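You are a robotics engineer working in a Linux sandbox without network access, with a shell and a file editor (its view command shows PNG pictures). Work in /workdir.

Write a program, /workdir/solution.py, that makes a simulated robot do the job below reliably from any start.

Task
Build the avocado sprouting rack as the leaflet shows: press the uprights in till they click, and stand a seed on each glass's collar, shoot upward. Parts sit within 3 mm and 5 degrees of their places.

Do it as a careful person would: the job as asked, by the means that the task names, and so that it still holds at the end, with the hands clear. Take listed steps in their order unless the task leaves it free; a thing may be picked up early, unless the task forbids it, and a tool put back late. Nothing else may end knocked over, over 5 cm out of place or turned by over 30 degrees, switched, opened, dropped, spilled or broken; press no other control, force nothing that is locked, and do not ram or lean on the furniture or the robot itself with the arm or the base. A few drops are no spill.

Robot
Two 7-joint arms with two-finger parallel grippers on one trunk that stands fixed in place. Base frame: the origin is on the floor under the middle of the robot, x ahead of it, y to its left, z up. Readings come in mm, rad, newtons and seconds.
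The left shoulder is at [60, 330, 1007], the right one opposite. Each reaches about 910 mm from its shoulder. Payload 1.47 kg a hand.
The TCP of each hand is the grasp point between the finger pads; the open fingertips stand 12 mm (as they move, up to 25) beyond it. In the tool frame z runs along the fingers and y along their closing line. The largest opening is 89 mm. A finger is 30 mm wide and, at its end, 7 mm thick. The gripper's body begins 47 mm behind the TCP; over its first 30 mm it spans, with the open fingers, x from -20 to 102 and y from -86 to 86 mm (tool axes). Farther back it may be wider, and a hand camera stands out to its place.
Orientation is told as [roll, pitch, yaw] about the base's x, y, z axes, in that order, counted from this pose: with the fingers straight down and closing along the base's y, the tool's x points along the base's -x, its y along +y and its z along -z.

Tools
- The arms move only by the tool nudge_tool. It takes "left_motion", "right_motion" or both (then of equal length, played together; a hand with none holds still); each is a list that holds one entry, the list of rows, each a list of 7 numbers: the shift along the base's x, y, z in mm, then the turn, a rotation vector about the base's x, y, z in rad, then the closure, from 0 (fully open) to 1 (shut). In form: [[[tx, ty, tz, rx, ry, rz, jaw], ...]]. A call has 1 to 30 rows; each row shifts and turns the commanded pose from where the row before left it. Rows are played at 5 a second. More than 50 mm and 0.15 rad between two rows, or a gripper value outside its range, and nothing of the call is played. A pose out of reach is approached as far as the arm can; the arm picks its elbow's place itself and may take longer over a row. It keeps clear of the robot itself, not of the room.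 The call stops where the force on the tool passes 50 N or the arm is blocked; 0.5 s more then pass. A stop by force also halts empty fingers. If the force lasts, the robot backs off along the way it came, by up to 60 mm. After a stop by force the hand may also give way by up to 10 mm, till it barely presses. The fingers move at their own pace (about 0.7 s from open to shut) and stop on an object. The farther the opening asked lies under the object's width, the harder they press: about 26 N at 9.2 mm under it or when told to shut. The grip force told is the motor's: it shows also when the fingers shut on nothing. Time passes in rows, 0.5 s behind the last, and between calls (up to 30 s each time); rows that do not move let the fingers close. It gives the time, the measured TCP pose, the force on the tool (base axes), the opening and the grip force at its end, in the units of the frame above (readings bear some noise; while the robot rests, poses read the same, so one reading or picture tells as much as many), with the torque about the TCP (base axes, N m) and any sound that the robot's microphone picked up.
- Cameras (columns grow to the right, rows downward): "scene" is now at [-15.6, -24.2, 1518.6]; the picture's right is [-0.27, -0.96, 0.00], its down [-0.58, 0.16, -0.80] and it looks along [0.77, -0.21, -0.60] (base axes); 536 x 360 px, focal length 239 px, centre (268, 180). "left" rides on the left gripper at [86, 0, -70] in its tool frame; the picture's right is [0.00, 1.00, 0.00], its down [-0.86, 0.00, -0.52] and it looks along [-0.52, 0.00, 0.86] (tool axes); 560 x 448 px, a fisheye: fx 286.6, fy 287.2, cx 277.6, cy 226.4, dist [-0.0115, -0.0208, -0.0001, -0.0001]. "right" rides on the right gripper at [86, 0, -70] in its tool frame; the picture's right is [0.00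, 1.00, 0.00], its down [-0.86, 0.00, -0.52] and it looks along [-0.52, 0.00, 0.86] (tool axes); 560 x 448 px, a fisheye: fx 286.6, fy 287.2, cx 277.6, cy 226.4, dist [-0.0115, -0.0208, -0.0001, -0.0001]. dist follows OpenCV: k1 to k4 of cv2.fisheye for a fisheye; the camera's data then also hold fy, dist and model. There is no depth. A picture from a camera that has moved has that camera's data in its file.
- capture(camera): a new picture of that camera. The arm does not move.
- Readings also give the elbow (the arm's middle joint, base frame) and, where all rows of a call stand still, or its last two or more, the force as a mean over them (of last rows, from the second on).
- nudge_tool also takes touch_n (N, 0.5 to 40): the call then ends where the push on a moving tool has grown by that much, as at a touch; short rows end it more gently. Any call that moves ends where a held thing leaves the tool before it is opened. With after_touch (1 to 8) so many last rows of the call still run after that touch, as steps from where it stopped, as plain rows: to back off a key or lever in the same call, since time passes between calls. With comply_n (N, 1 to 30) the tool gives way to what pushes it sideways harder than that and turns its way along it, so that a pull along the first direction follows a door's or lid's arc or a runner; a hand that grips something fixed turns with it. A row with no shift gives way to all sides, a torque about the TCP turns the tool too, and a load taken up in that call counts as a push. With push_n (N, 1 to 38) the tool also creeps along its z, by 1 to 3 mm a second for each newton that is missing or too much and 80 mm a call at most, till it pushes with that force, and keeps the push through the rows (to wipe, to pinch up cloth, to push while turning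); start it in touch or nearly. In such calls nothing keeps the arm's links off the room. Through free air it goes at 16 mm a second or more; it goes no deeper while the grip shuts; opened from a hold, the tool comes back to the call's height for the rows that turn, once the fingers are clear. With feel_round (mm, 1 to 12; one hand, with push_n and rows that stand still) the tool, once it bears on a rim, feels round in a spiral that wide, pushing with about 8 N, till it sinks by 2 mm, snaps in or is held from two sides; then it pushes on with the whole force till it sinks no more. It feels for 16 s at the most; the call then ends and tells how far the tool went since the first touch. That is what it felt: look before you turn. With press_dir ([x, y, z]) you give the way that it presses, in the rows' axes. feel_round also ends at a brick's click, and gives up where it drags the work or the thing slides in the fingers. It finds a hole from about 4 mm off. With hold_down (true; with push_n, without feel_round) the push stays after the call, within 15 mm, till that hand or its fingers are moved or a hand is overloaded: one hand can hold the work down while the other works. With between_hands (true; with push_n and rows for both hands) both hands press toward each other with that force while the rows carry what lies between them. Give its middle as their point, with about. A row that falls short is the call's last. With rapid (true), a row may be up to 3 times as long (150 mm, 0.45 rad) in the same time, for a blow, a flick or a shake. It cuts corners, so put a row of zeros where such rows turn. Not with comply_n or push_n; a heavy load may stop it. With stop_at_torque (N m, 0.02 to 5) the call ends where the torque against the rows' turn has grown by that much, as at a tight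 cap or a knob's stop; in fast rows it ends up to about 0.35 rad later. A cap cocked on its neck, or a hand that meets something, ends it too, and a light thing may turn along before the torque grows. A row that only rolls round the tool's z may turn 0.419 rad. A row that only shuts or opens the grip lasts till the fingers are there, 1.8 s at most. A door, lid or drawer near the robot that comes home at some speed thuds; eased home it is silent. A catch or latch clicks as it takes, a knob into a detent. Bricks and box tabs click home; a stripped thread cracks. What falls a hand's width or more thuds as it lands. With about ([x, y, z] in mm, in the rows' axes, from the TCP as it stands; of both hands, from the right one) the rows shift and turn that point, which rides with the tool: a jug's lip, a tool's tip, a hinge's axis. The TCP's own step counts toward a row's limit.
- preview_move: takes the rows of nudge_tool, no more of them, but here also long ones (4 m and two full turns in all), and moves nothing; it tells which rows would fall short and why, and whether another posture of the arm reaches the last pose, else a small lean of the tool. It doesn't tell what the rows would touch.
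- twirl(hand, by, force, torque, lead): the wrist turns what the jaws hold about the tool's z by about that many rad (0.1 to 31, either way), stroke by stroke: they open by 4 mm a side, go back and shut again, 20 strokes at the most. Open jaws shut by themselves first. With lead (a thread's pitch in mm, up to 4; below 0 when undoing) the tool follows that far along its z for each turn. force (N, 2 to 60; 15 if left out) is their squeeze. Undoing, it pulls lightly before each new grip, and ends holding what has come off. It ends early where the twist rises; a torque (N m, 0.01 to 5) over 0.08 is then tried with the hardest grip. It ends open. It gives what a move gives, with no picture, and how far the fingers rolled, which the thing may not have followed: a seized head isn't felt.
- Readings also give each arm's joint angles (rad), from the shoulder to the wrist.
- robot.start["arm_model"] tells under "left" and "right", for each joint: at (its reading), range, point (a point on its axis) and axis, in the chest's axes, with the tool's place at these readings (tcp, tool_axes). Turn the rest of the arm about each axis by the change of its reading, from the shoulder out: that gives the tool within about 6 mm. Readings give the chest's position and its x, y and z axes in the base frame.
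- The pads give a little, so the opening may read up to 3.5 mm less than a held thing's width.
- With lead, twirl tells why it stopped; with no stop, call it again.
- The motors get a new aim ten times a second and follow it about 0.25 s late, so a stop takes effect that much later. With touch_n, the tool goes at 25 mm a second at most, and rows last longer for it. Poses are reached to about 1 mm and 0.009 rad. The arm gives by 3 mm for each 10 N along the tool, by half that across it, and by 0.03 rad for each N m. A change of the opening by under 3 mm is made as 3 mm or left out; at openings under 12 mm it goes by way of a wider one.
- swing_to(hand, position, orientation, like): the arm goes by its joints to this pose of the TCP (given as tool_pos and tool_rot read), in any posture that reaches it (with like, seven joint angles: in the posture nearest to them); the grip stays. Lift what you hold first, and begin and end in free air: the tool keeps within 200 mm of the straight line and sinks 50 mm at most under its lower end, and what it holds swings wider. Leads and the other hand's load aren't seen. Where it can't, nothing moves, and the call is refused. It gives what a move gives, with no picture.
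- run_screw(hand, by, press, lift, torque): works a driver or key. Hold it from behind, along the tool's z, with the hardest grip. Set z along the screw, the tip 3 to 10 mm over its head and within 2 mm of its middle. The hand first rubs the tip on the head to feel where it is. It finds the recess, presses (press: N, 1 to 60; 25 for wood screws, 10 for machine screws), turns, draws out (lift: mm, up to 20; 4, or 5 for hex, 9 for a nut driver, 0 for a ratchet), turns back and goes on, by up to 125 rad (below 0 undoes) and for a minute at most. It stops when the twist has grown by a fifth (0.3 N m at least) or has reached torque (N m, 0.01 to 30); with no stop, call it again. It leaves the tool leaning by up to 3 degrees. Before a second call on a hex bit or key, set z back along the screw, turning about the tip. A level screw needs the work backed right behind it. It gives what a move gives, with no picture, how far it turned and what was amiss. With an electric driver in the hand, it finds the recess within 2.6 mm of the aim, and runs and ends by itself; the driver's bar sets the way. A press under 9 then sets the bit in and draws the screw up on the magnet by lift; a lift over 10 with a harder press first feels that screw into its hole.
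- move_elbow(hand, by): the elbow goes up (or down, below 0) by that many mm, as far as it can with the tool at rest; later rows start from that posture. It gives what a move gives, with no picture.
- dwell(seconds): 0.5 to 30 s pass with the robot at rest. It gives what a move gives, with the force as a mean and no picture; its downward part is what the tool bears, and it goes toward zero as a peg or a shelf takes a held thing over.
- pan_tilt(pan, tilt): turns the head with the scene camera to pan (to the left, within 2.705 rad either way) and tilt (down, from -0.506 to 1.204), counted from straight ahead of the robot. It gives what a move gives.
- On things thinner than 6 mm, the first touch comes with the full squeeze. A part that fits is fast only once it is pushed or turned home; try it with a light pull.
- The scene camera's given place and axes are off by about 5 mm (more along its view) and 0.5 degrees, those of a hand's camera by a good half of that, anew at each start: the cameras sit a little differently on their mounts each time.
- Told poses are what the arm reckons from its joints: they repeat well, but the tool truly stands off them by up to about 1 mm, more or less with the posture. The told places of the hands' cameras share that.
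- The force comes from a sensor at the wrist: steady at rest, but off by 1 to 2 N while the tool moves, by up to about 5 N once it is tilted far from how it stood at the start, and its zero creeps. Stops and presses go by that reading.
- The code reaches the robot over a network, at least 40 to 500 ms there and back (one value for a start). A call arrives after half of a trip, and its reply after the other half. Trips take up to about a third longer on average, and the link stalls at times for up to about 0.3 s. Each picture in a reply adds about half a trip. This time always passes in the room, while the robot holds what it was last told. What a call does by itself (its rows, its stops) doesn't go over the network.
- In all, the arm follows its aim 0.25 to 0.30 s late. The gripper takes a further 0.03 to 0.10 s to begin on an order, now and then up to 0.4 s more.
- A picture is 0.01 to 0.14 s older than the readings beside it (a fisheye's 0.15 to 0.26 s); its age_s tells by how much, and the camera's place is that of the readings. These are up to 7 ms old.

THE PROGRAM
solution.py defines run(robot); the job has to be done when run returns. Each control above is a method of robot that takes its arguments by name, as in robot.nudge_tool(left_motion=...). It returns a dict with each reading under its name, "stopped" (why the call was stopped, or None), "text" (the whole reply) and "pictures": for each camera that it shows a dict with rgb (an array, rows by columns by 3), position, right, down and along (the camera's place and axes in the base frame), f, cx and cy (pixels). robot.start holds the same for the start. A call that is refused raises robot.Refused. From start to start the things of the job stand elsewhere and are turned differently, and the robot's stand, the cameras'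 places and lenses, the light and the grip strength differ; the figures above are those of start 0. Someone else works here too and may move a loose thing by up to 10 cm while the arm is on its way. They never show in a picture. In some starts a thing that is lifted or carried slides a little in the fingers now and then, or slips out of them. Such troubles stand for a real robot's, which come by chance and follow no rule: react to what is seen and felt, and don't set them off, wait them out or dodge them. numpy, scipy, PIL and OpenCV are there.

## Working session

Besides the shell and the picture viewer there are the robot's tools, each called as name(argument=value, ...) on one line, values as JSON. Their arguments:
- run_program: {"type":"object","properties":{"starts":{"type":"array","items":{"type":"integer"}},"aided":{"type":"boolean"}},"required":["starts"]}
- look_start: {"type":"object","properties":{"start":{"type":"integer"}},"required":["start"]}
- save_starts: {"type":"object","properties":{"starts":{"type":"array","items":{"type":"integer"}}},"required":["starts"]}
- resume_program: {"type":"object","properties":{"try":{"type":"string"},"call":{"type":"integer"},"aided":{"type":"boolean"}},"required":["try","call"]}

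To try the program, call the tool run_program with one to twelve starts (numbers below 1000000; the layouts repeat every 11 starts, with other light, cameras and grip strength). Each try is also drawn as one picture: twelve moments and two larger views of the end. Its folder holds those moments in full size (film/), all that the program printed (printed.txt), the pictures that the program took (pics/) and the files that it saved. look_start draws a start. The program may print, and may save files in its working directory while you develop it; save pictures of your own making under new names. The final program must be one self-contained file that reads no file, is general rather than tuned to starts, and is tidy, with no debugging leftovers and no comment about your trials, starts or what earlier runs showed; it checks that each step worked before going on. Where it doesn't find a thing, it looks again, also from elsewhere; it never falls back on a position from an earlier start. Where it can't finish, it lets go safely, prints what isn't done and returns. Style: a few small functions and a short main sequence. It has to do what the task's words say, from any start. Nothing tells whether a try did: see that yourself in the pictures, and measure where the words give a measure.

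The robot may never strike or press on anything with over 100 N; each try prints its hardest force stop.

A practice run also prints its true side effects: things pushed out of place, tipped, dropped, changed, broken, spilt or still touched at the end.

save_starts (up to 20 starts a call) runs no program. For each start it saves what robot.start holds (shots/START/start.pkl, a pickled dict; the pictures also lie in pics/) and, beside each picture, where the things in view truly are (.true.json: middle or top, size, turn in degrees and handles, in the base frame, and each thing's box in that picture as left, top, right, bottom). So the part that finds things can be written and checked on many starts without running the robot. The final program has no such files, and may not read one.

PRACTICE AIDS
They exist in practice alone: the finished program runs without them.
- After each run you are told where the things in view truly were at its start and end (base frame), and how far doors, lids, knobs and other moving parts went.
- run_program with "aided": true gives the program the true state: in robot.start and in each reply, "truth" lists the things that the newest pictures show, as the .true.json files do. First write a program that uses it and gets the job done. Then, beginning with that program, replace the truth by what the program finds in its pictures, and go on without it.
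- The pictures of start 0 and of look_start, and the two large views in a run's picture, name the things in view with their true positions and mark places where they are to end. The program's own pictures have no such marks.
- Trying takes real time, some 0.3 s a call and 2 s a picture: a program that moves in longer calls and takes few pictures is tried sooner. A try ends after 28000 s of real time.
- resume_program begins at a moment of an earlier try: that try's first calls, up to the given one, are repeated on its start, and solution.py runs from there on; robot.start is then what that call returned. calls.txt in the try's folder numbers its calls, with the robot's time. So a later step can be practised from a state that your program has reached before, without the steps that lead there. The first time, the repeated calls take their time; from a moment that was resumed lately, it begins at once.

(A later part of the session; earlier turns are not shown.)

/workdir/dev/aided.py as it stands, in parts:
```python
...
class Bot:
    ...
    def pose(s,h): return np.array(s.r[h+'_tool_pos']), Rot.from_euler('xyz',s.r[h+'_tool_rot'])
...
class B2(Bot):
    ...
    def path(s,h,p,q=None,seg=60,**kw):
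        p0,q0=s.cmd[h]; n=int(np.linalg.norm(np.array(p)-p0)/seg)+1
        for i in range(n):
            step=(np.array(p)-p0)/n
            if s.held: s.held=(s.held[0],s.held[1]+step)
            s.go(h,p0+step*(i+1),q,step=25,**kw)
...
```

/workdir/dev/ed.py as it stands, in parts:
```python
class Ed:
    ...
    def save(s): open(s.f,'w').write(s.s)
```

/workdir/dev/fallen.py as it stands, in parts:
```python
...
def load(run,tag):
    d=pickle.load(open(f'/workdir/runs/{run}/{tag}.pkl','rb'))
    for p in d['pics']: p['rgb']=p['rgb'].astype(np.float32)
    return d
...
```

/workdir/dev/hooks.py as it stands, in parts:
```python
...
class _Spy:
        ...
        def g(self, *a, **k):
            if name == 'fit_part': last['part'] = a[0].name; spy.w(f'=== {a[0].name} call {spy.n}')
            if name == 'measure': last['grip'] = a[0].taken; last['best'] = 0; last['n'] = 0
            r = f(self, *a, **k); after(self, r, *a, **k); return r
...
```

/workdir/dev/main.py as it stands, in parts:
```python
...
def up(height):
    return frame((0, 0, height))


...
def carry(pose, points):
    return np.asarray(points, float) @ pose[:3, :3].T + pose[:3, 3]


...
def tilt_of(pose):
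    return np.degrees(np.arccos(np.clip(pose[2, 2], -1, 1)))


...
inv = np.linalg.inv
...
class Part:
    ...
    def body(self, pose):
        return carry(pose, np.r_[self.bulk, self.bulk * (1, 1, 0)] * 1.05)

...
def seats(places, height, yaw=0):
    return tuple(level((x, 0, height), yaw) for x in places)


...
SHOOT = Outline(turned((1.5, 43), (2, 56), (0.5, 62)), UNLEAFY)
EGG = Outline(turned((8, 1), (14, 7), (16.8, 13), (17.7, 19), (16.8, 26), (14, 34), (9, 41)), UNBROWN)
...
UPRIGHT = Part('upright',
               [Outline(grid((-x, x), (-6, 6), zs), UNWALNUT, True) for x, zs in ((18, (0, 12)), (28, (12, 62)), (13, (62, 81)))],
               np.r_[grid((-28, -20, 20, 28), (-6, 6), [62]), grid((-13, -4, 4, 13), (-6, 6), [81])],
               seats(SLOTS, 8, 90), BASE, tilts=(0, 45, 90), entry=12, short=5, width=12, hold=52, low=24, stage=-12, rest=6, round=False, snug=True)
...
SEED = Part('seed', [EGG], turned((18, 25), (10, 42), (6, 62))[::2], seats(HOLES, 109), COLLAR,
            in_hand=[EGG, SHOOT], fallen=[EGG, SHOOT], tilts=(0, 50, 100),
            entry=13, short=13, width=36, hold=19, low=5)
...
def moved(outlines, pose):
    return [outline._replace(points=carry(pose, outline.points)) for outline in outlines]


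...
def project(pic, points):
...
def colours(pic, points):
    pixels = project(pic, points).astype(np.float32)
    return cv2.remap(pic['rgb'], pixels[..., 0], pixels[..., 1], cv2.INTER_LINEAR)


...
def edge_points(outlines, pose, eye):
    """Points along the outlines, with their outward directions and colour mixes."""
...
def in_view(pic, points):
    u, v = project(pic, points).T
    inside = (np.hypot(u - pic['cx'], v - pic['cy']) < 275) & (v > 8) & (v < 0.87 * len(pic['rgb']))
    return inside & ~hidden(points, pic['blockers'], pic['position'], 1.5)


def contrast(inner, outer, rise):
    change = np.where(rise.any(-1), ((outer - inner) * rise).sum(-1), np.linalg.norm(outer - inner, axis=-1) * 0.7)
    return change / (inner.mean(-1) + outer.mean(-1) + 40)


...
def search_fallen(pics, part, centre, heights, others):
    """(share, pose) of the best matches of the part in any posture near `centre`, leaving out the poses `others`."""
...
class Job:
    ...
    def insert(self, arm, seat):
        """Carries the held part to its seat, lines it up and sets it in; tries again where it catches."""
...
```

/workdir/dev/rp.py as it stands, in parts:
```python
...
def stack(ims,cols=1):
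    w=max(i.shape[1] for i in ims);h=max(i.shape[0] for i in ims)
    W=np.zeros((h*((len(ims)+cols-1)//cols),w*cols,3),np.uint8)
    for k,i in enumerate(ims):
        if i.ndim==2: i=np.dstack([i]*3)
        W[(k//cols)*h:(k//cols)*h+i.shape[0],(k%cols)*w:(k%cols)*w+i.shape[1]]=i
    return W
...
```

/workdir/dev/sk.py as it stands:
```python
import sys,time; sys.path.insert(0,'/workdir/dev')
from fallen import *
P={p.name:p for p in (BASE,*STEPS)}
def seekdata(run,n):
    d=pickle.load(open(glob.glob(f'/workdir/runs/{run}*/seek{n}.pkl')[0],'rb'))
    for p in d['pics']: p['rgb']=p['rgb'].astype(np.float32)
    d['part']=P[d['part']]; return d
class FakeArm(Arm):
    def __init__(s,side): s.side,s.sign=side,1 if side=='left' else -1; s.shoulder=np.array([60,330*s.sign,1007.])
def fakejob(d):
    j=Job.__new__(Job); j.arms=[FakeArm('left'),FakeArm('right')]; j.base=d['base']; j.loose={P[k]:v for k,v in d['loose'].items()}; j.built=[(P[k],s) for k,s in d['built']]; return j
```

View /workdir/runs/028_start14/film.png

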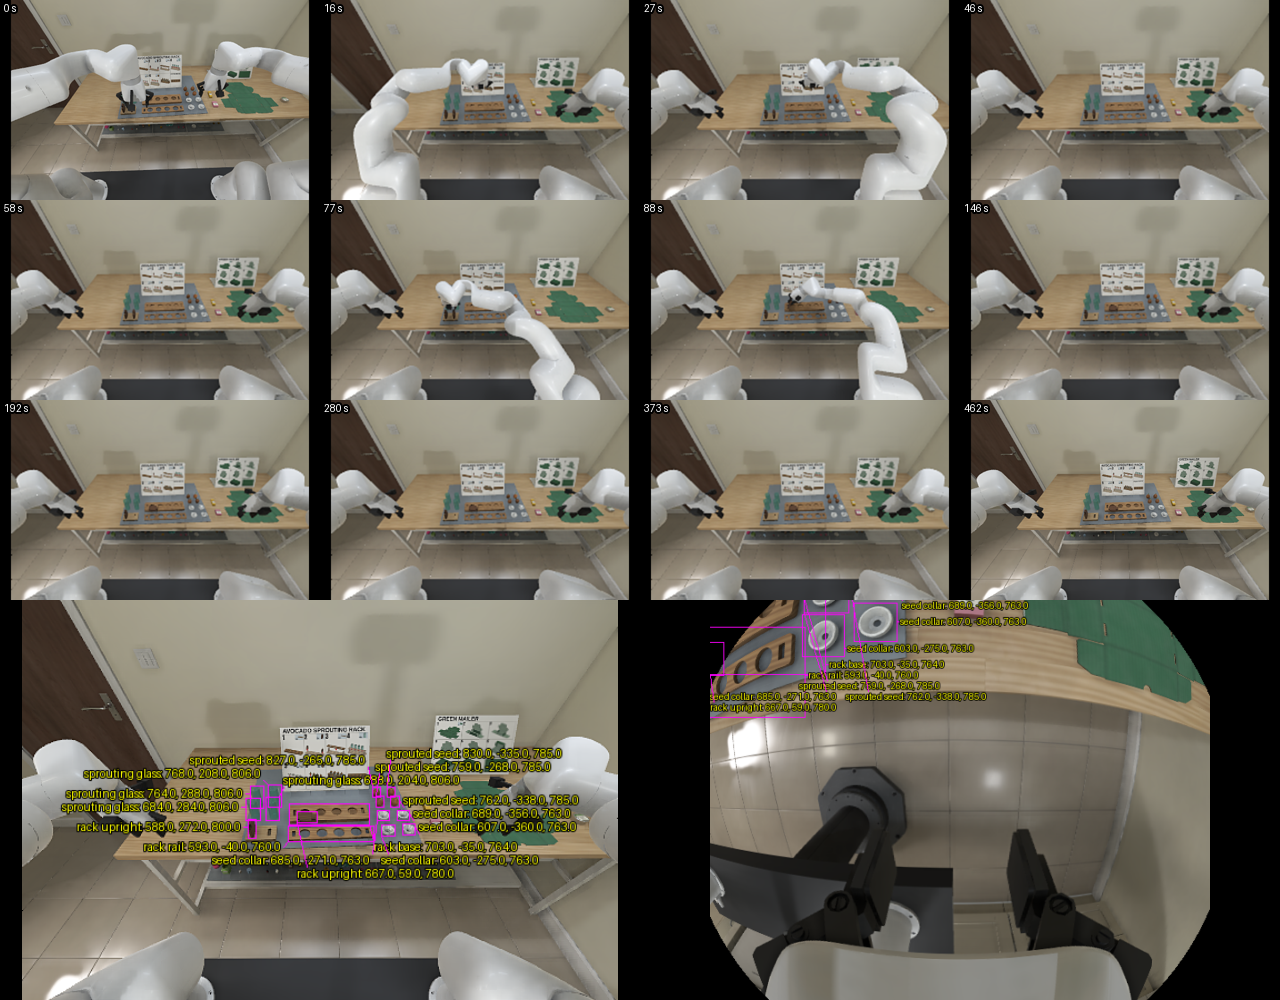

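```bash
cd /workdir; cat dev/fallen.py dev/rp.py dev/mont.py; ls runs/028_start14/pics | head -60; grep -nE "^  \.(3[0-9]|4[0-9]) " runs/028_start14/log.txt | cut -c1-150
```

```text
import sys; sys.path.insert(0,'/workdir/dev')
from rp import *
def load(run,tag):
    d=pickle.load(open(f'/workdir/runs/{run}/{tag}.pkl','rb'))
    for p in d['pics']: p['rgb']=p['rgb'].astype(np.float32)
    return d
def crop(p,c,r=45,s=4,ol=None,pose=None):
    u,v=project(p,c).astype(int); u=min(max(u,r),560-r); v=min(max(v,r),448-r)
    return draw(p,ol,pose,s,(u-r,v-r,u+r,v+r))
import sys, glob, pickle, json, importlib
sys.path.insert(0,'/workdir/dev')
from main import *
import main as M
from PIL import Image
np.set_printoptions(suppress=True,linewidth=200,precision=1)
NAMES = {'base': 'rack base', 'rail': 'rack rail', 'upright': 'rack upright', 'glass': 'sprouting glass', 'collar': 'seed collar', 'seed': 'sprouted seed'}
def picfiles(run):
    calls=[int(l.split()[0]) for l in open(f'{run}/calls.txt') if l.strip().endswith('capture')]
    files=sorted([f for f in glob.glob(f'{run}/pics/*.png') if '/000_' not in f], key=lambda f:int(f.split('/')[-1].split('_')[0]))
    return dict(zip(calls[-len(files):],files))
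class Run:
    def __init__(s,run):
        s.run=glob.glob(f'/workdir/runs/{run}*')[0]; s.files=picfiles(s.run); s.fits=pickle.load(open(s.run+'/fits.pkl','rb'))
    def pic(s,p): return {**p,'rgb':np.array(Image.open(s.files[p['call']]).convert('RGB')).astype(np.float32)}
    def pics(s,i): return [s.pic(p) for p in s.fits[i]['pics']]
def desc(T): return f"{T[:3,3]} {Rotation.from_matrix(T[:3,:3]).as_rotvec(degrees=True)}"
def draw(pic,outlines,pose,s=2,crop=None,extra=(),gain=1):
    im=cv2.resize(np.clip(255*(pic['rgb']/255)**(1/gain),0,255).astype(np.uint8),None,fx=s,fy=s,interpolation=cv2.INTER_CUBIC)
    def dot(a,c): cv2.circle(im,tuple(np.round((a+0.5)*s-0.5).astype(int)),0 if s<3 else 1,c,-1)
    if outlines:
        pts,out,rise=edge_points(outlines,pose,pic['position']); sh=in_view(pic,pts)
        off,peak,_=edge_offsets(pic,pts,out,rise,2)
        for a,v,o,p in zip(project(pic,pts),sh,off,peak):
            dot(a,(80,80,255) if not v else (0,255,0) if abs(o)<1 and p>0.035 else (255,0,0))
    for P in extra:
        for a in project(pic,P): dot(a,(255,255,0))
    if crop is not None: im=im[crop[1]*s:crop[3]*s,crop[0]*s:crop[2]*s]
    return im[::-1,::-1]
def stack(ims,cols=1):
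    w=max(i.shape[1] for i in ims);h=max(i.shape[0] for i in ims)
    W=np.zeros((h*((len(ims)+cols-1)//cols),w*cols,3),np.uint8)
    for k,i in enumerate(ims):
        if i.ndim==2: i=np.dstack([i]*3)
        W[(k//cols)*h:(k//cols)*h+i.shape[0],(k%cols)*w:(k%cols)*w+i.shape[1]]=i
    return W
def save(im,p='/workdir/pics/a.png'): Image.fromarray(np.ascontiguousarray(im)).save(p)
def plane(c,T,o,u,v,ur,vr,s=4,grid=10,gain=1):
    U=np.arange(ur[0],ur[1],1/s); V=np.arange(vr[0],vr[1],1/s)
    P=carry(T,np.array(o,float)+U[None,:,None]*np.array(u,float)+V[:,None,None]*np.array(v,float))
    im=np.clip(255*(colours(c,P)/255)**(1/gain),0,255).astype(np.uint8)
    if grid:
        for a in range(int(np.ceil(ur[0]/grid))*grid,int(ur[1]),grid):
            x=int(round((a-ur[0])*s)); im[::4,min(x,im.shape[1]-1)]=(255,0,0) if a==0 else (0,255,255)
            if a%(2*grid)==0: cv2.putText(im,str(a),(x+1,10),0,0.35,(255,255,0),1)
        for a in range(int(np.ceil(vr[0]/grid))*grid,int(vr[1]),grid):
            y=int(round((a-vr[0])*s)); im[min(y,im.shape[0]-1),::4]=(255,0,0) if a==0 else (0,255,255)
            if a%(2*grid)==0: cv2.putText(im,str(a),(1,y-1),0,0.35,(255,255,0),1)
    return im
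def OL(f): return [Outline(*o) for o in f['outlines']]
import sys
from PIL import Image
def mont(files,out,cols=2,scale=1.0,rot=False):
    ims=[Image.open(f).convert('RGB') for f in files]
    if rot: ims=[i.rotate(180) for i in ims]
    ims=[i.resize((int(i.width*scale),int(i.height*scale)),Image.LANCZOS) for i in ims]
    w=max(i.width for i in ims);h=max(i.height for i in ims)
    W=Image.new('RGB',(w*cols,h*((len(ims)+cols-1)//cols)))
    for k,i in enumerate(ims): W.paste(i,((k%cols)*w,(k//cols)*h))
    W.save(out)
if __name__=='__main__':
    mont(sys.argv[5:],sys.argv[1],int(sys.argv[2]),float(sys.argv[3]),int(sys.argv[4]))
000_left.json
000_left.png
000_right.json
000_right.png
000_scene.json
000_scene.png
005_scene.json
005_scene.png
008_left.json
008_left.png
014_right.json
014_right.png
020_left.json
020_left.png
026_right.json
026_right.png
032_left.json
032_left.png
038_right.json
038_right.png
041_right.json
041_right.png
054_left.json
054_left.png
056_left.json
056_left.png
058_left.json
058_left.png
063_right.json
063_right.png
066_right.json
066_right.png
068_right.json
068_right.png
073_left.json
073_left.png
075_left.json
075_left.png
078_left.json
078_left.png
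083_right.json
083_right.png
085_right.json
085_right.png
087_right.json
087_right.png
092_left.json
092_left.png
094_left.json
094_left.png
096_left.json
096_left.png
101_right.json
101_right.png
103_right.json
103_right.png
105_right.json
105_right.png
110_left.json
110_left.png
33:  .30 82.9 r n1 d[0. 0. 0.]  -> [589.8, 207.7, 811.7] F[0.1, -0.1, 0.5] w11.9 j[0.579, 1.131, 0.586, 0.929, -0.899, 1.052, 1.176] 
35:  .31 87.0 r n17 d[  96.1 -132.9   30.1]  -> [686.0, 75.1, 842.1] F[0.1, 0.1, -0.1] w11.9 j[-0.157, 1.22, 1.033, 1.232, -0.405, 0.726, 0.674] 
36:  .32 88.1 r n1 d[0. 0. 0.]  -> [686.0, 75.1, 842.2] F[-0.1, 0.1, 0.1] w22.1 j[-0.157, 1.22, 1.033, 1.232, -0.405, 0.726, 0.674] 
37:  .33 89.6 r n4 d[ 0.  0. 77.]  -> [685.6, 74.7, 919.0] F[0.0, 0.0, 0.4] w22.1 j[-0.161, 1.105, 1.066, 1.199, -0.349, 0.838, 0.709] 
38:  .34 dwell  
39:  .35 97.7 r n22 d[-286.  -545.1  101. ]  -> [399.0, -471.4, 1019.3] F[0.2, 0.0, 0.2] w59.8 j[-2.307, 0.988, 2.246, 2.349, -0.749, 1.386, 0.248] 
40:  .36 swing_to [-0.471, -0.504, 0.035, 2.405, 0.099, 1.084, -0.478] 
41:  .37 106.8 l n20 d[ 279.2 -475.6  -16.9]  -> [680.0, -5.2, 1002.3] F[-0.1, 0.0, -0.2] w88.7 j[0.129, 0.565, 0.604, 1.422, -0.812, 0.92, 1.035] 
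42:  .39 109.5 l n9 d[ -6.6 159.9   0.2]  -> [673.2, 154.7, 1002.7] F[-0.6, -0.2, 0.2] w88.7 j[-0.293, 0.283, 0.67, 1.834, -0.613, 0.648, 0.768] 
43:  .41 112.0 l n8 d[-86.8 -83.6   0.1]  -> [586.9, 71.2, 1002.1] F[-0.4, -0.3, 0.0] w88.7 j[-0.18, 0.115, 0.73, 2.002, -0.6, 0.67, 0.974] 
65:  .43 146.3 l n17 d[-186.3  398.9   17. ]  -> [400.0, 470.6, 1020.1] F[0.2, 0.1, 0.4] w59.8 j[-0.353, -0.506, -0.07, 2.405, 0.045, 1.082, -0.431] 
66:  .44 swing_to [-0.475, -0.504, 0.035, 2.405, 0.108, 1.086, -0.483] 
67:  .45 151.7 r n17 d[276.3 353.9 -16.4]  -> [677.0, -116.2, 1002.8] F[0.5, -0.3, 0.3] w88.7 j[-0.099, 0.311, 0.524, 1.778, -0.555, 0.637, 0.7] 
68:  .47 154.4 r n9 d[ -6.5 159.8   0.1]  -> [670.5, 43.2, 1003.4] F[0.4, -0.1, 0.3] w88.7 j[0.25, 0.578, 0.513, 1.379, -0.747, 0.894, 0.965] 
69:  .49 156.9 r n8 d[-86.8 -83.5  -0. ]  -> [583.7, -39.8, 1003.2] F[0.3, 0.0, 0.3] w88.7 j[0.026, 0.138, 0.564, 1.965, -0.571, 0.654, 0.915] 
```

```bash
cd /workdir; R=runs/028_start14/pics; python3 dev/mont.py pics/a.png 3 0.9 1 $R/054_left.png $R/056_left.png $R/058_left.png
```

```text
(no output)
```

View /workdir/pics/a.png

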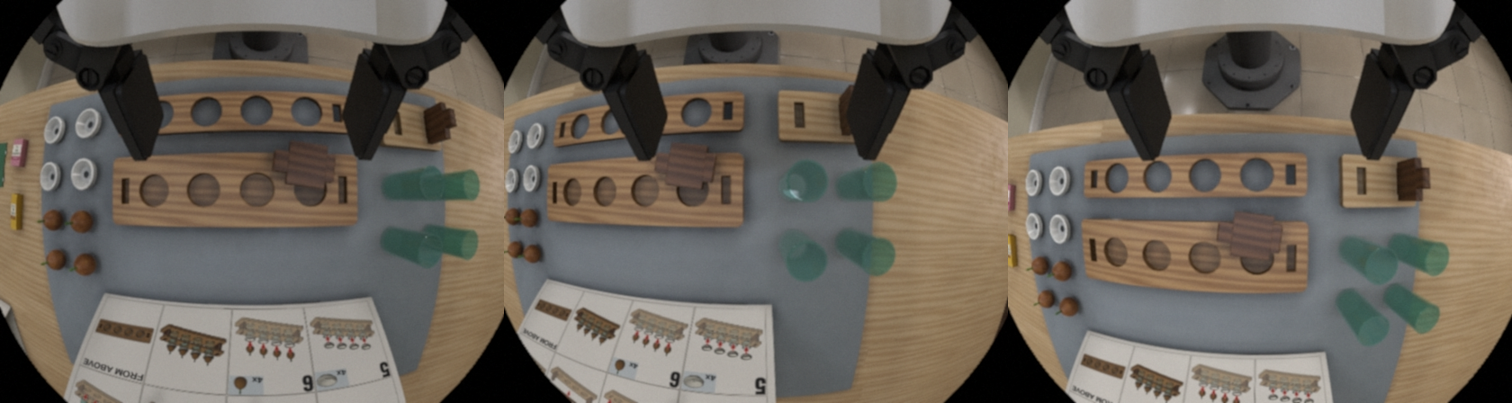

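```bash
cd /workdir; ls runs/*/seek*.pkl; ls runs/*/*.pkl | grep -vE "seek|fits" ; cat > /tmp/t1.py <<'E'
import sys; sys.path.insert(0,'/workdir/dev')
from sk import *
import glob
for f in sorted(glob.glob('/workdir/runs/*/seek*.pkl')):
    d=pickle.load(open(f,'rb')); p=P[d['part']]
    T=[t for t in d['truth'] if t['name']==NAMES[p.name]]
    print(f.split('runs/')[1],p.name,carry(d['pose'],(0,0,p.top/2)).round(),round(tilt_of(d['pose'])),[ (t['centre'],t['tilt']) for t in T if t['tilt']>2][:2])
E
python3 /tmp/t1.py
```

```text
runs/026_start11/seek118.pkl
runs/026_start11/seek307.pkl
runs/026_start11/seek325.pkl
runs/026_start11/seek341.pkl
runs/026_start11/seek359.pkl
runs/026_start11/seek36.pkl
runs/026_start11/seek53.pkl
runs/027_start12/seek144.pkl
runs/027_start12/seek171.pkl
runs/027_start12/seek238.pkl
runs/027_start12/seek255.pkl
runs/027_start12/seek276.pkl
runs/027_start12/seek41.pkl
runs/027_start12/seek57.pkl
runs/027_start12/seek78.pkl
runs/028_start13/seek206.pkl
runs/028_start13/seek293.pkl
runs/028_start13/seek368.pkl
runs/028_start13/seek453.pkl
runs/028_start13/seek46.pkl
runs/028_start14/seek98.pkl
runs/015_start11/data.pkl
runs/015_start12/data.pkl
runs/015_start13/data.pkl
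runs/015_start14/data.pkl
runs/015_start15/data.pkl
runs/015_start16/data.pkl
runs/015_start17/data.pkl
runs/015_start18/data.pkl
runs/015_start19/data.pkl
runs/015_start20/data.pkl
runs/023_start11/after_seed.pkl
runs/023_start11/after_upright.pkl
runs/023_start12/after_seed.pkl
runs/023_start12/after_upright.pkl
runs/023_start13/after_seed.pkl
runs/023_start13/after_upright.pkl
runs/028_start13/ends.pkl
026_start11/seek118.pkl glass [624. -66. 789.] 81 [([623.0, -66.0, 790.0], 83)]
026_start11/seek307.pkl collar [596. -26. 768.] 4 []
026_start11/seek325.pkl collar [ 793. -174.  764.] 6 []
026_start11/seek341.pkl seed [607. -27. 783.] 42 [([606.0, -26.0, 784.0], 42)]
026_start11/seek359.pkl seed [794. -64. 784.] 1 []
026_start11/seek36.pkl upright [ 854. -144.  795.] 151 [([852.0, -144.0, 794.0], 148)]
026_start11/seek53.pkl upright [796.  27. 760.] 92 [([794.0, 26.0, 760.0], 90), ([852.0, -144.0, 794.0], 148)]
027_start12/seek144.pkl glass [663.  30. 827.] 1 []
027_start12/seek171.pkl glass [ 798. -181.  807.] 179 []
027_start12/seek238.pkl glass [ 798. -180.  807.] 179 [([-8332.0, 6757.0, -59982.0], 70)]
027_start12/seek255.pkl glass [757.  33. 793.] 69 [([758.0, 32.0, 792.0], 111), ([-8332.0, 6757.0, -59982.0], 70)]
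027_start12/seek276.pkl glass [742.  33. 796.] 89 [([743.0, 32.0, 795.0], 90), ([-8332.0, 6757.0, -59982.0], 70)]
027_start12/seek41.pkl upright [ 721. -157.  780.] 93 [([723.0, -157.0, 780.0], 90)]
027_start12/seek57.pkl upright [ 644. -184.  806.] 6 [([645.0, -184.0, 805.0], 6), ([723.0, -157.0, 780.0], 90)]
027_start12/seek78.pkl upright [792. -71. 795.] 1 [([723.0, -157.0, 780.0], 90)]
028_start13/seek206.pkl glass [558. 261. 890.] 90 [([-8349.0, 6783.0, -59981.0], 69)]
028_start13/seek293.pkl glass [639. 264. 867.] 32 [([-8349.0, 6783.0, -59981.0], 69)]
028_start13/seek368.pkl glass [652. 284. 772.] 89 [([-8349.0, 6783.0, -59981.0], 69)]
028_start13/seek453.pkl glass [626. 100. 770.] 89 [([-8349.0, 6783.0, -59981.0], 69)]
028_start13/seek46.pkl upright [591.  16. 773.] 84 [([592.0, 16.0, 772.0], 90)]
028_start14/seek98.pkl upright [ 906. -184.  801.] 46 [([667.0, 59.0, 780.0], 90)]
```

```bash
cd /workdir; cat > dev/cases.py <<'E'
import sys; sys.path.insert(0,'/workdir/dev')
from sk import *
def case(run,n,calls=None):
    d=seekdata(run,n)
    if calls:
        r=Run(run); f=next(f for f in r.fits if [p['call'] for p in f['pics']]==calls)
        d['pics']=[r.pic(p) for p in f['pics']]
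        for p in d['pics']: p['blockers']=p['blockers'][:2]
    d['others']=d['loose'][d['part'].name]+[d['base']@s for k,s in d['built'] if k==d['part'].name]
    d['centre']=np.r_[np.mean([p['position'][:2] for p in d['pics'][:2]],0),d['base'][2,3]]
    return d
def true(d,pose):
    c=carry(pose,(0,0,d['part'].top/2)); T=[t for t in d['truth'] if t['name']==NAMES[d['part'].name]]
    t=min(T,key=lambda t:np.linalg.norm(t['centre']-c)); return f"{c.round()} t{tilt_of(pose):.0f} e{np.linalg.norm(c-t['centre']):.0f}/{t['tilt']}"
def go(d,part=None):
    part=part or d['part']; t=time.time()
    r=sorted(search_fallen(d['pics'],part,d['centre'],(0,16,max(part.seats[0][2,3],70)),d['others']),key=lambda f:-f[0])
    return r,' | '.join(f'{s:.2f} {true(d,p)}' for s,p in r[:3])+f' {time.time()-t:.0f}s'
E
cat > /tmp/t2.py <<'E'
import sys; sys.path.insert(0,'/workdir/dev')
from cases import *
mix=np.array(eval(sys.argv[1]),float)
U=replace(UPRIGHT,fallen=[o._replace(rise=mix) for o in UPRIGHT.outlines])
for a in (('028_start14',98,[38,40,42]),('028_start13',46),('027',41),('027',57),('026',53),('026',36),('028_start14',98)):
    d=case(*a); print(mix,a[:2],go(d,U)[1],flush=True)
E
OMP_NUM_THREADS=1 timeout 570 python3 /tmp/t2.py "(0,1,0)" > /tmp/o1 & OMP_NUM_THREADS=1 timeout 570 python3 /tmp/t2.py "(0,0,0)" > /tmp/o2; wait; cat /tmp/o1 /tmp/o2
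```

```text
[0. 1. 0.] ('028_start14', 98) 0.42 [870. 113. 831.] t12 e216/90 | 0.40 [879. -60. 846.] t26 e252/90 | 0.39 [706.  90. 792.] t9 e51/90 73s
[0. 1. 0.] ('028_start13', 46) 0.56 [ 876. -147.  833.] t31 e333/90 | 0.49 [864.  36. 827.] t36 e278/90 | 0.44 [ 637. -121.  801.] t20 e147/90 74s
[0. 1. 0.] ('027', 41) 0.73 [ 721. -157.  780.] t92 e2/90 | 0.45 [864. -18. 836.] t45 e205/90 | 0.44 [683.  47. 791.] t12 e207/0 83s
[0. 1. 0.] ('027', 57) 0.83 [ 643. -183.  806.] t6 e2/6 | 0.73 [ 721. -157.  779.] t92 e2/90 | 0.41 [ 585. -235.  793.] t6 e79/6 79s
[0. 1. 0.] ('026', 53) 0.91 [796.  27. 760.] t92 e3/90 | 0.85 [ 854. -143.  795.] t152 e3/148 | 0.77 [ 852. -142.  796.] t159 e3/148 79s
[0. 1. 0.] ('026', 36) 0.68 [ 856. -145.  799.] t28 e7/148 | 0.65 [ 890. -201.  831.] t68 e78/148 | 0.56 [ 851. -145.  791.] t2 e4/148 80s
[0. 1. 0.] ('028_start14', 98) 0.59 [ 905. -182.  806.] t38 e340/90 | 0.59 [ 899. -163.  842.] t7 e328/90 | 0.54 [902. -88. 809.] t9 e279/90 77s
[0. 0. 0.] ('028_start14', 98) 0.61 [588.  91. 765.] t88 e86/90 | 0.58 [607. 186. 808.] t14 e88/0 | 0.56 [616. -17. 809.] t8 e96/90 73s
[0. 0. 0.] ('028_start13', 46) 0.64 [590.  17. 774.] t94 e3/90 | 0.59 [584.  98. 763.] t101 e83/90 | 0.58 [585.  78. 766.] t82 e63/90 75s
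[0. 0. 0.] ('027', 41) 0.83 [ 721. -157.  780.] t91 e2/90 | 0.58 [ 600. -212.  766.] t92 e135/90 | 0.52 [596.  30. 794.] t8 e200/0 81s
[0. 0. 0.] ('027', 57) 0.88 [ 643. -183.  805.] t6 e2/6 | 0.78 [ 722. -156.  779.] t93 e2/90 | 0.54 [ 682. -201.  804.] t7 e41/6 80s
[0. 0. 0.] ('026', 53) 0.90 [796.  27. 760.] t92 e3/90 | 0.86 [ 854. -143.  794.] t153 e2/148 | 0.80 [ 853. -142.  795.] t156 e2/148 84s
[0. 0. 0.] ('026', 36) 0.77 [ 854. -144.  795.] t151 e2/148 | 0.61 [ 891. -222.  830.] t45 e95/148 | 0.57 [ 881. -120.  850.] t39 e67/148 80s
[0. 0. 0.] ('028_start14', 98) 0.58 [870.  -5. 858.] t8 e227/90 | 0.58 [ 899. -163.  844.] t7 e328/90 | 0.57 [900. -88. 816.] t9 e278/90 77s
```

```bash
cd /workdir; cat > /tmp/t3.py <<'E'
import sys; sys.path.insert(0,'/workdir/dev')
from cases import *
ims=[]
for a,c in ((('028_start14',98,[38,40,42]),(667,59,786)),(('028_start13',46),(592,16,778)),(('027',41),(723,-157,786)),(('027',57),(645,-184,805)),(('026',53),(794,26,766))):
    d=case(*a); p=d['pics'][2]
    im=cv2.GaussianBlur(p['rgb'],(0,0),1.0); u,v=project(p,c).astype(int); print(a[:2],im[v-3:v+4,u-3:u+4].mean((0,1)), colours(p,carry(d['base'],[[(x,35,20) for x in range(-60,60,5)]])).mean((0,1)),colours(p,carry(d['base'],[[(x,-80,0) for x in range(-60,60,5)]])).mean((0,1)))
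    f=(im@np.array([-1,2,-1.]))/(im.mean(-1)+20)
    s=np.s_[max(v-70,0):v+70,max(u-100,0):u+100]
    ims+=[cv2.resize(p['rgb'][s].astype(np.uint8),None,fx=1.5,fy=1.5),cv2.resize(np.clip(170+f[s]*400,0,255).astype(np.uint8),None,fx=1.5,fy=1.5)]
save(stack(ims,4))
E
python3 /tmp/t3.py
```

```text
('028_start14', 98) [100.2  80.   72.8] [149.8 120.7  93.7] [115.7 121.  125.9]
('028_start13', 46) [153.7 116.9  98.8] [229.3 176.1 130.3] [183.4 176.  168.4]
('027', 41) [118.3  88.1  68.6] [182.2 146.  106.5] [145.6 146.2 139.6]
('027', 57) [93.6 66.9 48.6] [198.7 157.6 111.8] [161.2 162.2 154.9]
('026', 53) [137.6 104.3  86.7] [224.3 183.9 145.3] [173.5 176.2 177.4]
```

View /workdir/pics/a.png

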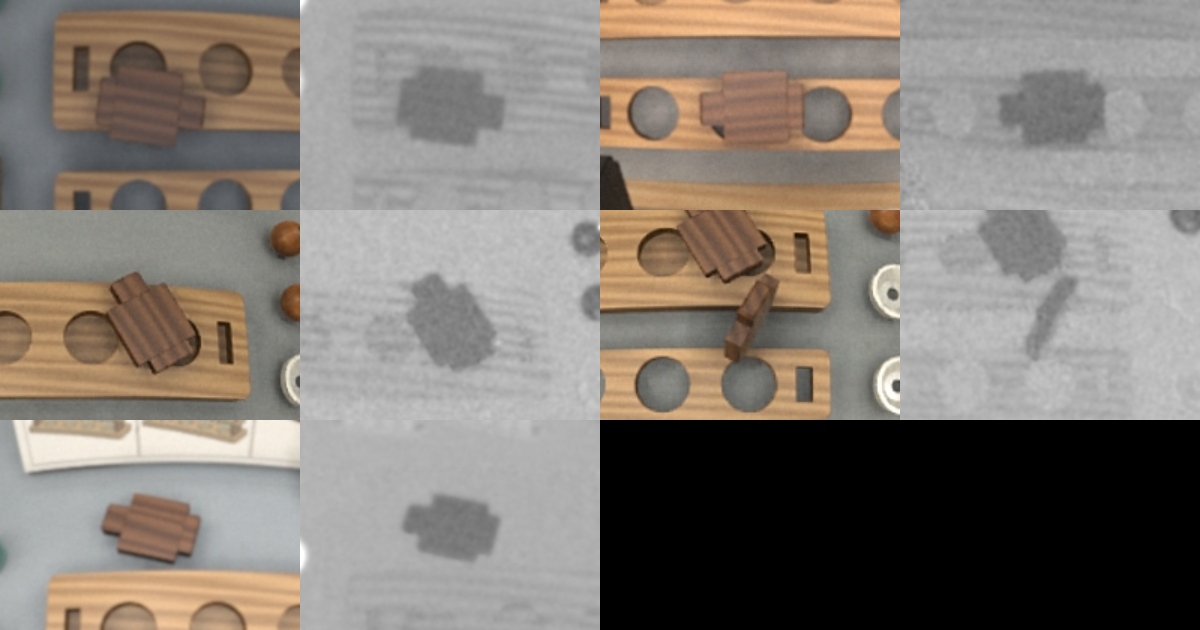

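```bash
cd /workdir; OMP_NUM_THREADS=1 timeout 575 python3 /tmp/t2.py "(-2,4,-2)" > /tmp/o1 & OMP_NUM_THREADS=1 timeout 575 python3 /tmp/t2.py "(-1.4,3,-1.4)" > /tmp/o2; wait; cat /tmp/o1 /tmp/o2
```

```text
[-2.  4. -2.] ('028_start14', 98) 0.46 [731. 210. 800.] t3 e156/0 | 0.46 [731. 210. 800.] t3 e156/0 | 0.43 [668.  59. 781.] t96 e1/90 73s
[-2.  4. -2.] ('028_start13', 46) 0.53 [590.  17. 773.] t96 e3/90 | 0.38 [620.  28. 853.] t16 e87/90 | 0.36 [595.   6. 789.] t56 e20/90 64s
[-2.  4. -2.] ('027', 41) 0.65 [ 721. -157.  780.] t92 e2/90 | 0.59 [ 721. -157.  782.] t81 e3/90 | 0.56 [ 721. -157.  779.] t80 e2/90 65s
[-2.  4. -2.] ('027', 57) 0.60 [ 721. -157.  780.] t95 e2/90 | 0.50 [ 643. -184.  806.] t5 e2/6 | 0.36 [ 771. -302.  870.] t32 e177/90 69s
[-2.  4. -2.] ('026', 53) 0.58 [797.  28. 763.] t93 e4/90 | 0.49 [ 854. -143.  796.] t153 e3/148 | 0.38 [ 852. -144.  795.] t4 e1/148 73s
[-2.  4. -2.] ('026', 36) 0.52 [ 855. -145.  800.] t21 e7/148 | 0.51 [ 855. -145.  800.] t22 e7/148 | 0.36 [ 829. -141.  790.] t31 e23/148 79s
[-2.  4. -2.] ('028_start14', 98) 0.33 [ 770. -298.  796.] t7 e372/90 | 0.33 [ 796. -265.  804.] t5 e350/90 | 0.29 [ 832. -303.  790.] t6 e397/90 78s
[-1.4  3.  -1.4] ('028_start14', 98) 0.42 [668.  59. 779.] t92 e1/90 | 0.35 [730. 209. 817.] t4 e156/0 | 0.31 [733. 212. 846.] t3 e163/0 73s
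[-1.4  3.  -1.4] ('028_start13', 46) 0.57 [591.  17. 773.] t88 e2/90 | 0.49 [ 877. -139.  834.] t39 e331/90 | 0.42 [ 875. -126.  836.] t52 e323/90 62s
[-1.4  3.  -1.4] ('027', 41) 0.72 [ 721. -157.  780.] t93 e2/90 | 0.72 [ 721. -157.  780.] t93 e2/90 | 0.51 [ 891. -199.  836.] t39 e182/90 65s
[-1.4  3.  -1.4] ('027', 57) 0.70 [ 721. -157.  779.] t93 e2/90 | 0.67 [ 643. -184.  805.] t6 e2/6 | 0.39 [ 695. -171.  794.] t8 e35/90 70s
[-1.4  3.  -1.4] ('026', 53) 0.75 [ 854. -143.  795.] t153 e2/148 | 0.74 [ 853. -143.  796.] t153 e2/148 | 0.73 [797.  27. 760.] t92 e3/90 74s
[-1.4  3.  -1.4] ('026', 36) 0.68 [ 854. -145.  794.] t152 e2/148 | 0.68 [ 854. -145.  794.] t151 e2/148 | 0.67 [ 854. -145.  794.] t152 e2/148 79s
[-1.4  3.  -1.4] ('028_start14', 98) 0.50 [ 905. -193.  806.] t5 e348/90 | 0.42 [898. -73. 803.] t12 e267/90 | 0.35 [ 904. -138.  796.] t6 e308/90 77s
```

```bash
cd /workdir; cat > /tmp/t4.py <<'E'
import sys; sys.path.insert(0,'/workdir/dev')
from cases import *
mix=np.array((-1.6,3.4,-1.6))
U=replace(UPRIGHT,fallen=[o._replace(rise=mix) for o in UPRIGHT.outlines])
S=replace(SEED,fallen=[EGG._replace(rise=np.array((-1.6,2.6,-0.8))),SHOOT])
C=[('028_start14',98,[38,40,42]),('028_start13',46),('027',41),('027',57),('026',53),('026',36),('028_start14',98),('026',341),('026',359),('026',307),('026',325),('026',118),('027',144),('027',171),('027',255),('027',276),('028_start13',206),('028_start13',293),('028_start13',368),('028_start13',453)]
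k=int(sys.argv[1])
for i,a in enumerate(C):
    if i%2!=k: continue
    d=case(*a); r,s=go(d,{UPRIGHT:U,SEED:S}.get(d['part'])); print(d['part'].name,a[:2],s,flush=True)
    pickle.dump((a,r),open(f'/tmp/case{i}.pkl','wb'))
E
OMP_NUM_THREADS=1 python3 /tmp/t4.py 0 > /tmp/o1 & OMP_NUM_THREADS=1 python3 /tmp/t4.py 1 > /tmp/o2; wait; cat /tmp/o1 /tmp/o2
```

```text
Still running in the background as job /tmp/bash_jobs.1000/0f43bc0255e3 (pid 6050).
```

```bash
cd /workdir; cat > /tmp/t5.py <<'E'
import sys; sys.path.insert(0,'/workdir/dev')
from cases import *
mix=np.array((-1.6,3.4,-1.6))
U=replace(UPRIGHT,fallen=[o._replace(rise=mix) for o in UPRIGHT.outlines])
S=replace(SEED,fallen=[EGG._replace(rise=np.array((-1.6,2.6,-0.8))),SHOOT])
def filled(pics, outlines, pose):
    marks=[]
    for pic in pics:
        points, outward, rise = edge_points(outlines, pose, pic['position'])
        shown = in_view(pic, points) & (rise == rise[0]).all(1)
        rgb = colours(pic, (points+3*outward)[:,None] + (pose[:3,3]-points)[:,None]*np.linspace(0,1,0+1)[:,None]*0)
        outer = colours(pic, points[:,None]+outward[:,None]*np.array([2,3,4,5])[:,None]).mean(1)
        inner = [colours(pic, points[:,None]+(pose[:3,3]-points)[:,None]*np.linspace(a,a+0.3,5)[:,None]).mean(1) for a in (0.1,0.45)]
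        marks.append(np.clip(np.minimum(*[contrast(i,outer,rise) for i in inner])/0.04,0,1)[shown])
    m=np.concatenate(marks)
    return m.mean() if len(m) else 0
for i in range(20):
    a,r=pickle.load(open(f'/tmp/case{i}.pkl','rb')); d=case(*a); part={UPRIGHT:U,SEED:S}.get(d['part'],d['part'])
    pics=[{**p,'blockers':p['blockers']+[part.body(o) for o in d['others']]} for p in d['pics']]
    mid=up(part.top/2); ol=moved(part.fallen,inv(mid))
    q=sorted([(s,filled(pics,ol,p@mid),p) for s,p in r],key=lambda f:-(f[0]+f[1]))
    print(part.name,a[0][:3],a[1],' | '.join(f'{s:.2f} {f:.2f} {true(d,p)}' for s,f,p in q[:3]))
E
python3 /tmp/t5.py
```

```text
upright 028 98 0.47 0.99 [668.  59. 779.] t92 e1/90 | 0.39 0.68 [730. 209. 818.] t4 e156/0 | 0.36 0.63 [730. 211. 789.] t8 e155/0
upright 028 46 0.61 0.99 [591.  17. 773.] t89 e2/90 | 0.49 0.79 [ 877. -139.  834.] t39 e331/90 | 0.44 0.71 [ 874. -125.  835.] t50 e322/90
upright 027 41 0.75 0.97 [ 721. -157.  780.] t92 e2/90 | 0.75 0.97 [ 721. -157.  780.] t93 e2/90 | 0.49 0.79 [ 892. -199.  836.] t39 e183/90
upright 027 57 0.72 0.97 [ 721. -157.  779.] t93 e2/90 | 0.69 0.96 [ 643. -184.  805.] t6 e2/6 | 0.40 0.64 [ 695. -171.  794.] t8 e35/90
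upright 026 53 0.78 1.00 [797.  27. 760.] t91 e3/90 | 0.77 1.00 [797.  27. 759.] t92 e3/90 | 0.76 0.99 [ 854. -143.  794.] t153 e2/148
upright 026 36 0.70 0.98 [ 854. -145.  794.] t151 e2/148 | 0.69 0.98 [ 854. -145.  794.] t152 e2/148 | 0.69 0.97 [ 853. -145.  793.] t154 e2/148
upright 028 98 0.49 0.78 [ 905. -193.  806.] t5 e348/90 | 0.43 0.48 [898. -73. 803.] t11 e267/90 | 0.36 0.44 [ 904. -138.  796.] t5 e308/90
seed 026 341 0.91 0.98 [607. -27. 784.] t44 e2/42 | 0.61 1.00 [598. -38. 783.] t49 e15/42 | 0.37 0.66 [786.  42. 759.] t104 e194/42
seed 026 359 0.99 0.92 [794. -64. 784.] t1 e3/0 | 0.98 0.92 [794. -64. 784.] t1 e3/0 | 0.23 0.75 [764. -11. 907.] t120 e135/0
collar 026 307 0.89 1.00 [596. -26. 768.] t4 e3/0 | 0.36 0.55 [695. 131. 885.] t90 e222/0 | 0.38 0.50 [612.  74. 785.] t89 e104/0
collar 026 325 0.92 1.00 [ 793. -174.  764.] t6 e3/0 | 0.92 1.00 [ 793. -174.  764.] t6 e2/0 | 0.44 0.76 [873. -21. 784.] t98 e174/0
glass 026 118 0.82 1.00 [624. -65. 790.] t83 e2/83 | 0.82 1.00 [624. -65. 790.] t83 e2/83 | 0.81 1.00 [625. -65. 791.] t83 e2/83
glass 027 144 0.63 1.00 [663.  30. 828.] t1 e2/0 | 0.38 0.84 [664.  57. 869.] t72 e51/0 | 0.36 0.48 [665.  97. 882.] t61 e87/0
glass 027 171 0.80 0.99 [ 797. -180.  808.] t1 e4/0 | 0.80 0.99 [ 797. -180.  808.] t1 e4/0 | 0.80 0.99 [ 797. -181.  807.] t1 e3/0
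glass 027 255 1.00 1.00 [757.  33. 792.] t68 e1/111 | 0.99 1.00 [757.  33. 792.] t68 e1/111 | 0.49 0.74 [593.  27. 804.] t11 e165/0
glass 027 276 0.89 1.00 [742.  33. 796.] t89 e2/90 | 0.88 1.00 [742.  33. 796.] t89 e2/90 | 0.54 0.75 [772.  34. 797.] t90 e29/90
glass 028 206 0.09 0.82 [689. 237. 864.] t8 e59/0 | 0.29 0.59 [672. 262. 862.] t51 e66/0 | 0.28 0.56 [674. 294. 871.] t28 e69/0
glass 028 293 0.52 0.59 [639. 264. 867.] t32 e86/0 | 0.49 0.63 [651. 288. 779.] t90 e55/0 | 0.24 0.79 [686. 327. 781.] t83 e29/0
glass 028 368 0.09 0.91 [690. 233. 849.] t13 e43/0 | 0.41 0.56 [539. 279. 774.] t89 e159/0 | 0.14 0.66 [691. 294. 830.] t83 e30/0
glass 028 453 0.37 0.47 [ 696. -112.  886.] t3 e354/0 | 0.39 0.43 [641.  73. 856.] t88 e175/0 | 0.34 0.46 [696. -78. 812.] t53 e311/0
```

```bash
cd /workdir; cat > /tmp/t6.py <<'E'
import sys; sys.path.insert(0,'/workdir/dev')
from cases import *
ims=[]
for i in (11,14,15,13):
    a,r=pickle.load(open(f'/tmp/case{i}.pkl','rb')); d=case(*a); pose=r[0][1]
    for p in d['pics']:
        c=carry(pose,(0,0,52)); u,v=project(p,c).astype(int); R=62
        im=p['rgb']; g=cv2.GaussianBlur(im,(0,0),0.7); f=(g[...,1]-g[...,0])/(g[...,1]+g[...,0]+20)
        def cr(x): 
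            x=np.pad(x,((R,R),(R,R))+((0,0),)*(x.ndim-2)); return cv2.resize(x[v:v+2*R,u:u+2*R],None,fx=2,fy=2,interpolation=cv2.INTER_CUBIC)
        A=cr(im.astype(np.uint8)); B=cr(np.clip(80+f*600,0,255).astype(np.uint8))
        m=(project(p,carry(pose,(0,0,112)))-(u-R,v-R))*2; cv2.circle(A,tuple(m.astype(int)),3,(255,0,0),-1)
        ims+=[A,B]
save(stack(ims,6))
E
python3 /tmp/t6.py
```

```text
(no output)
```

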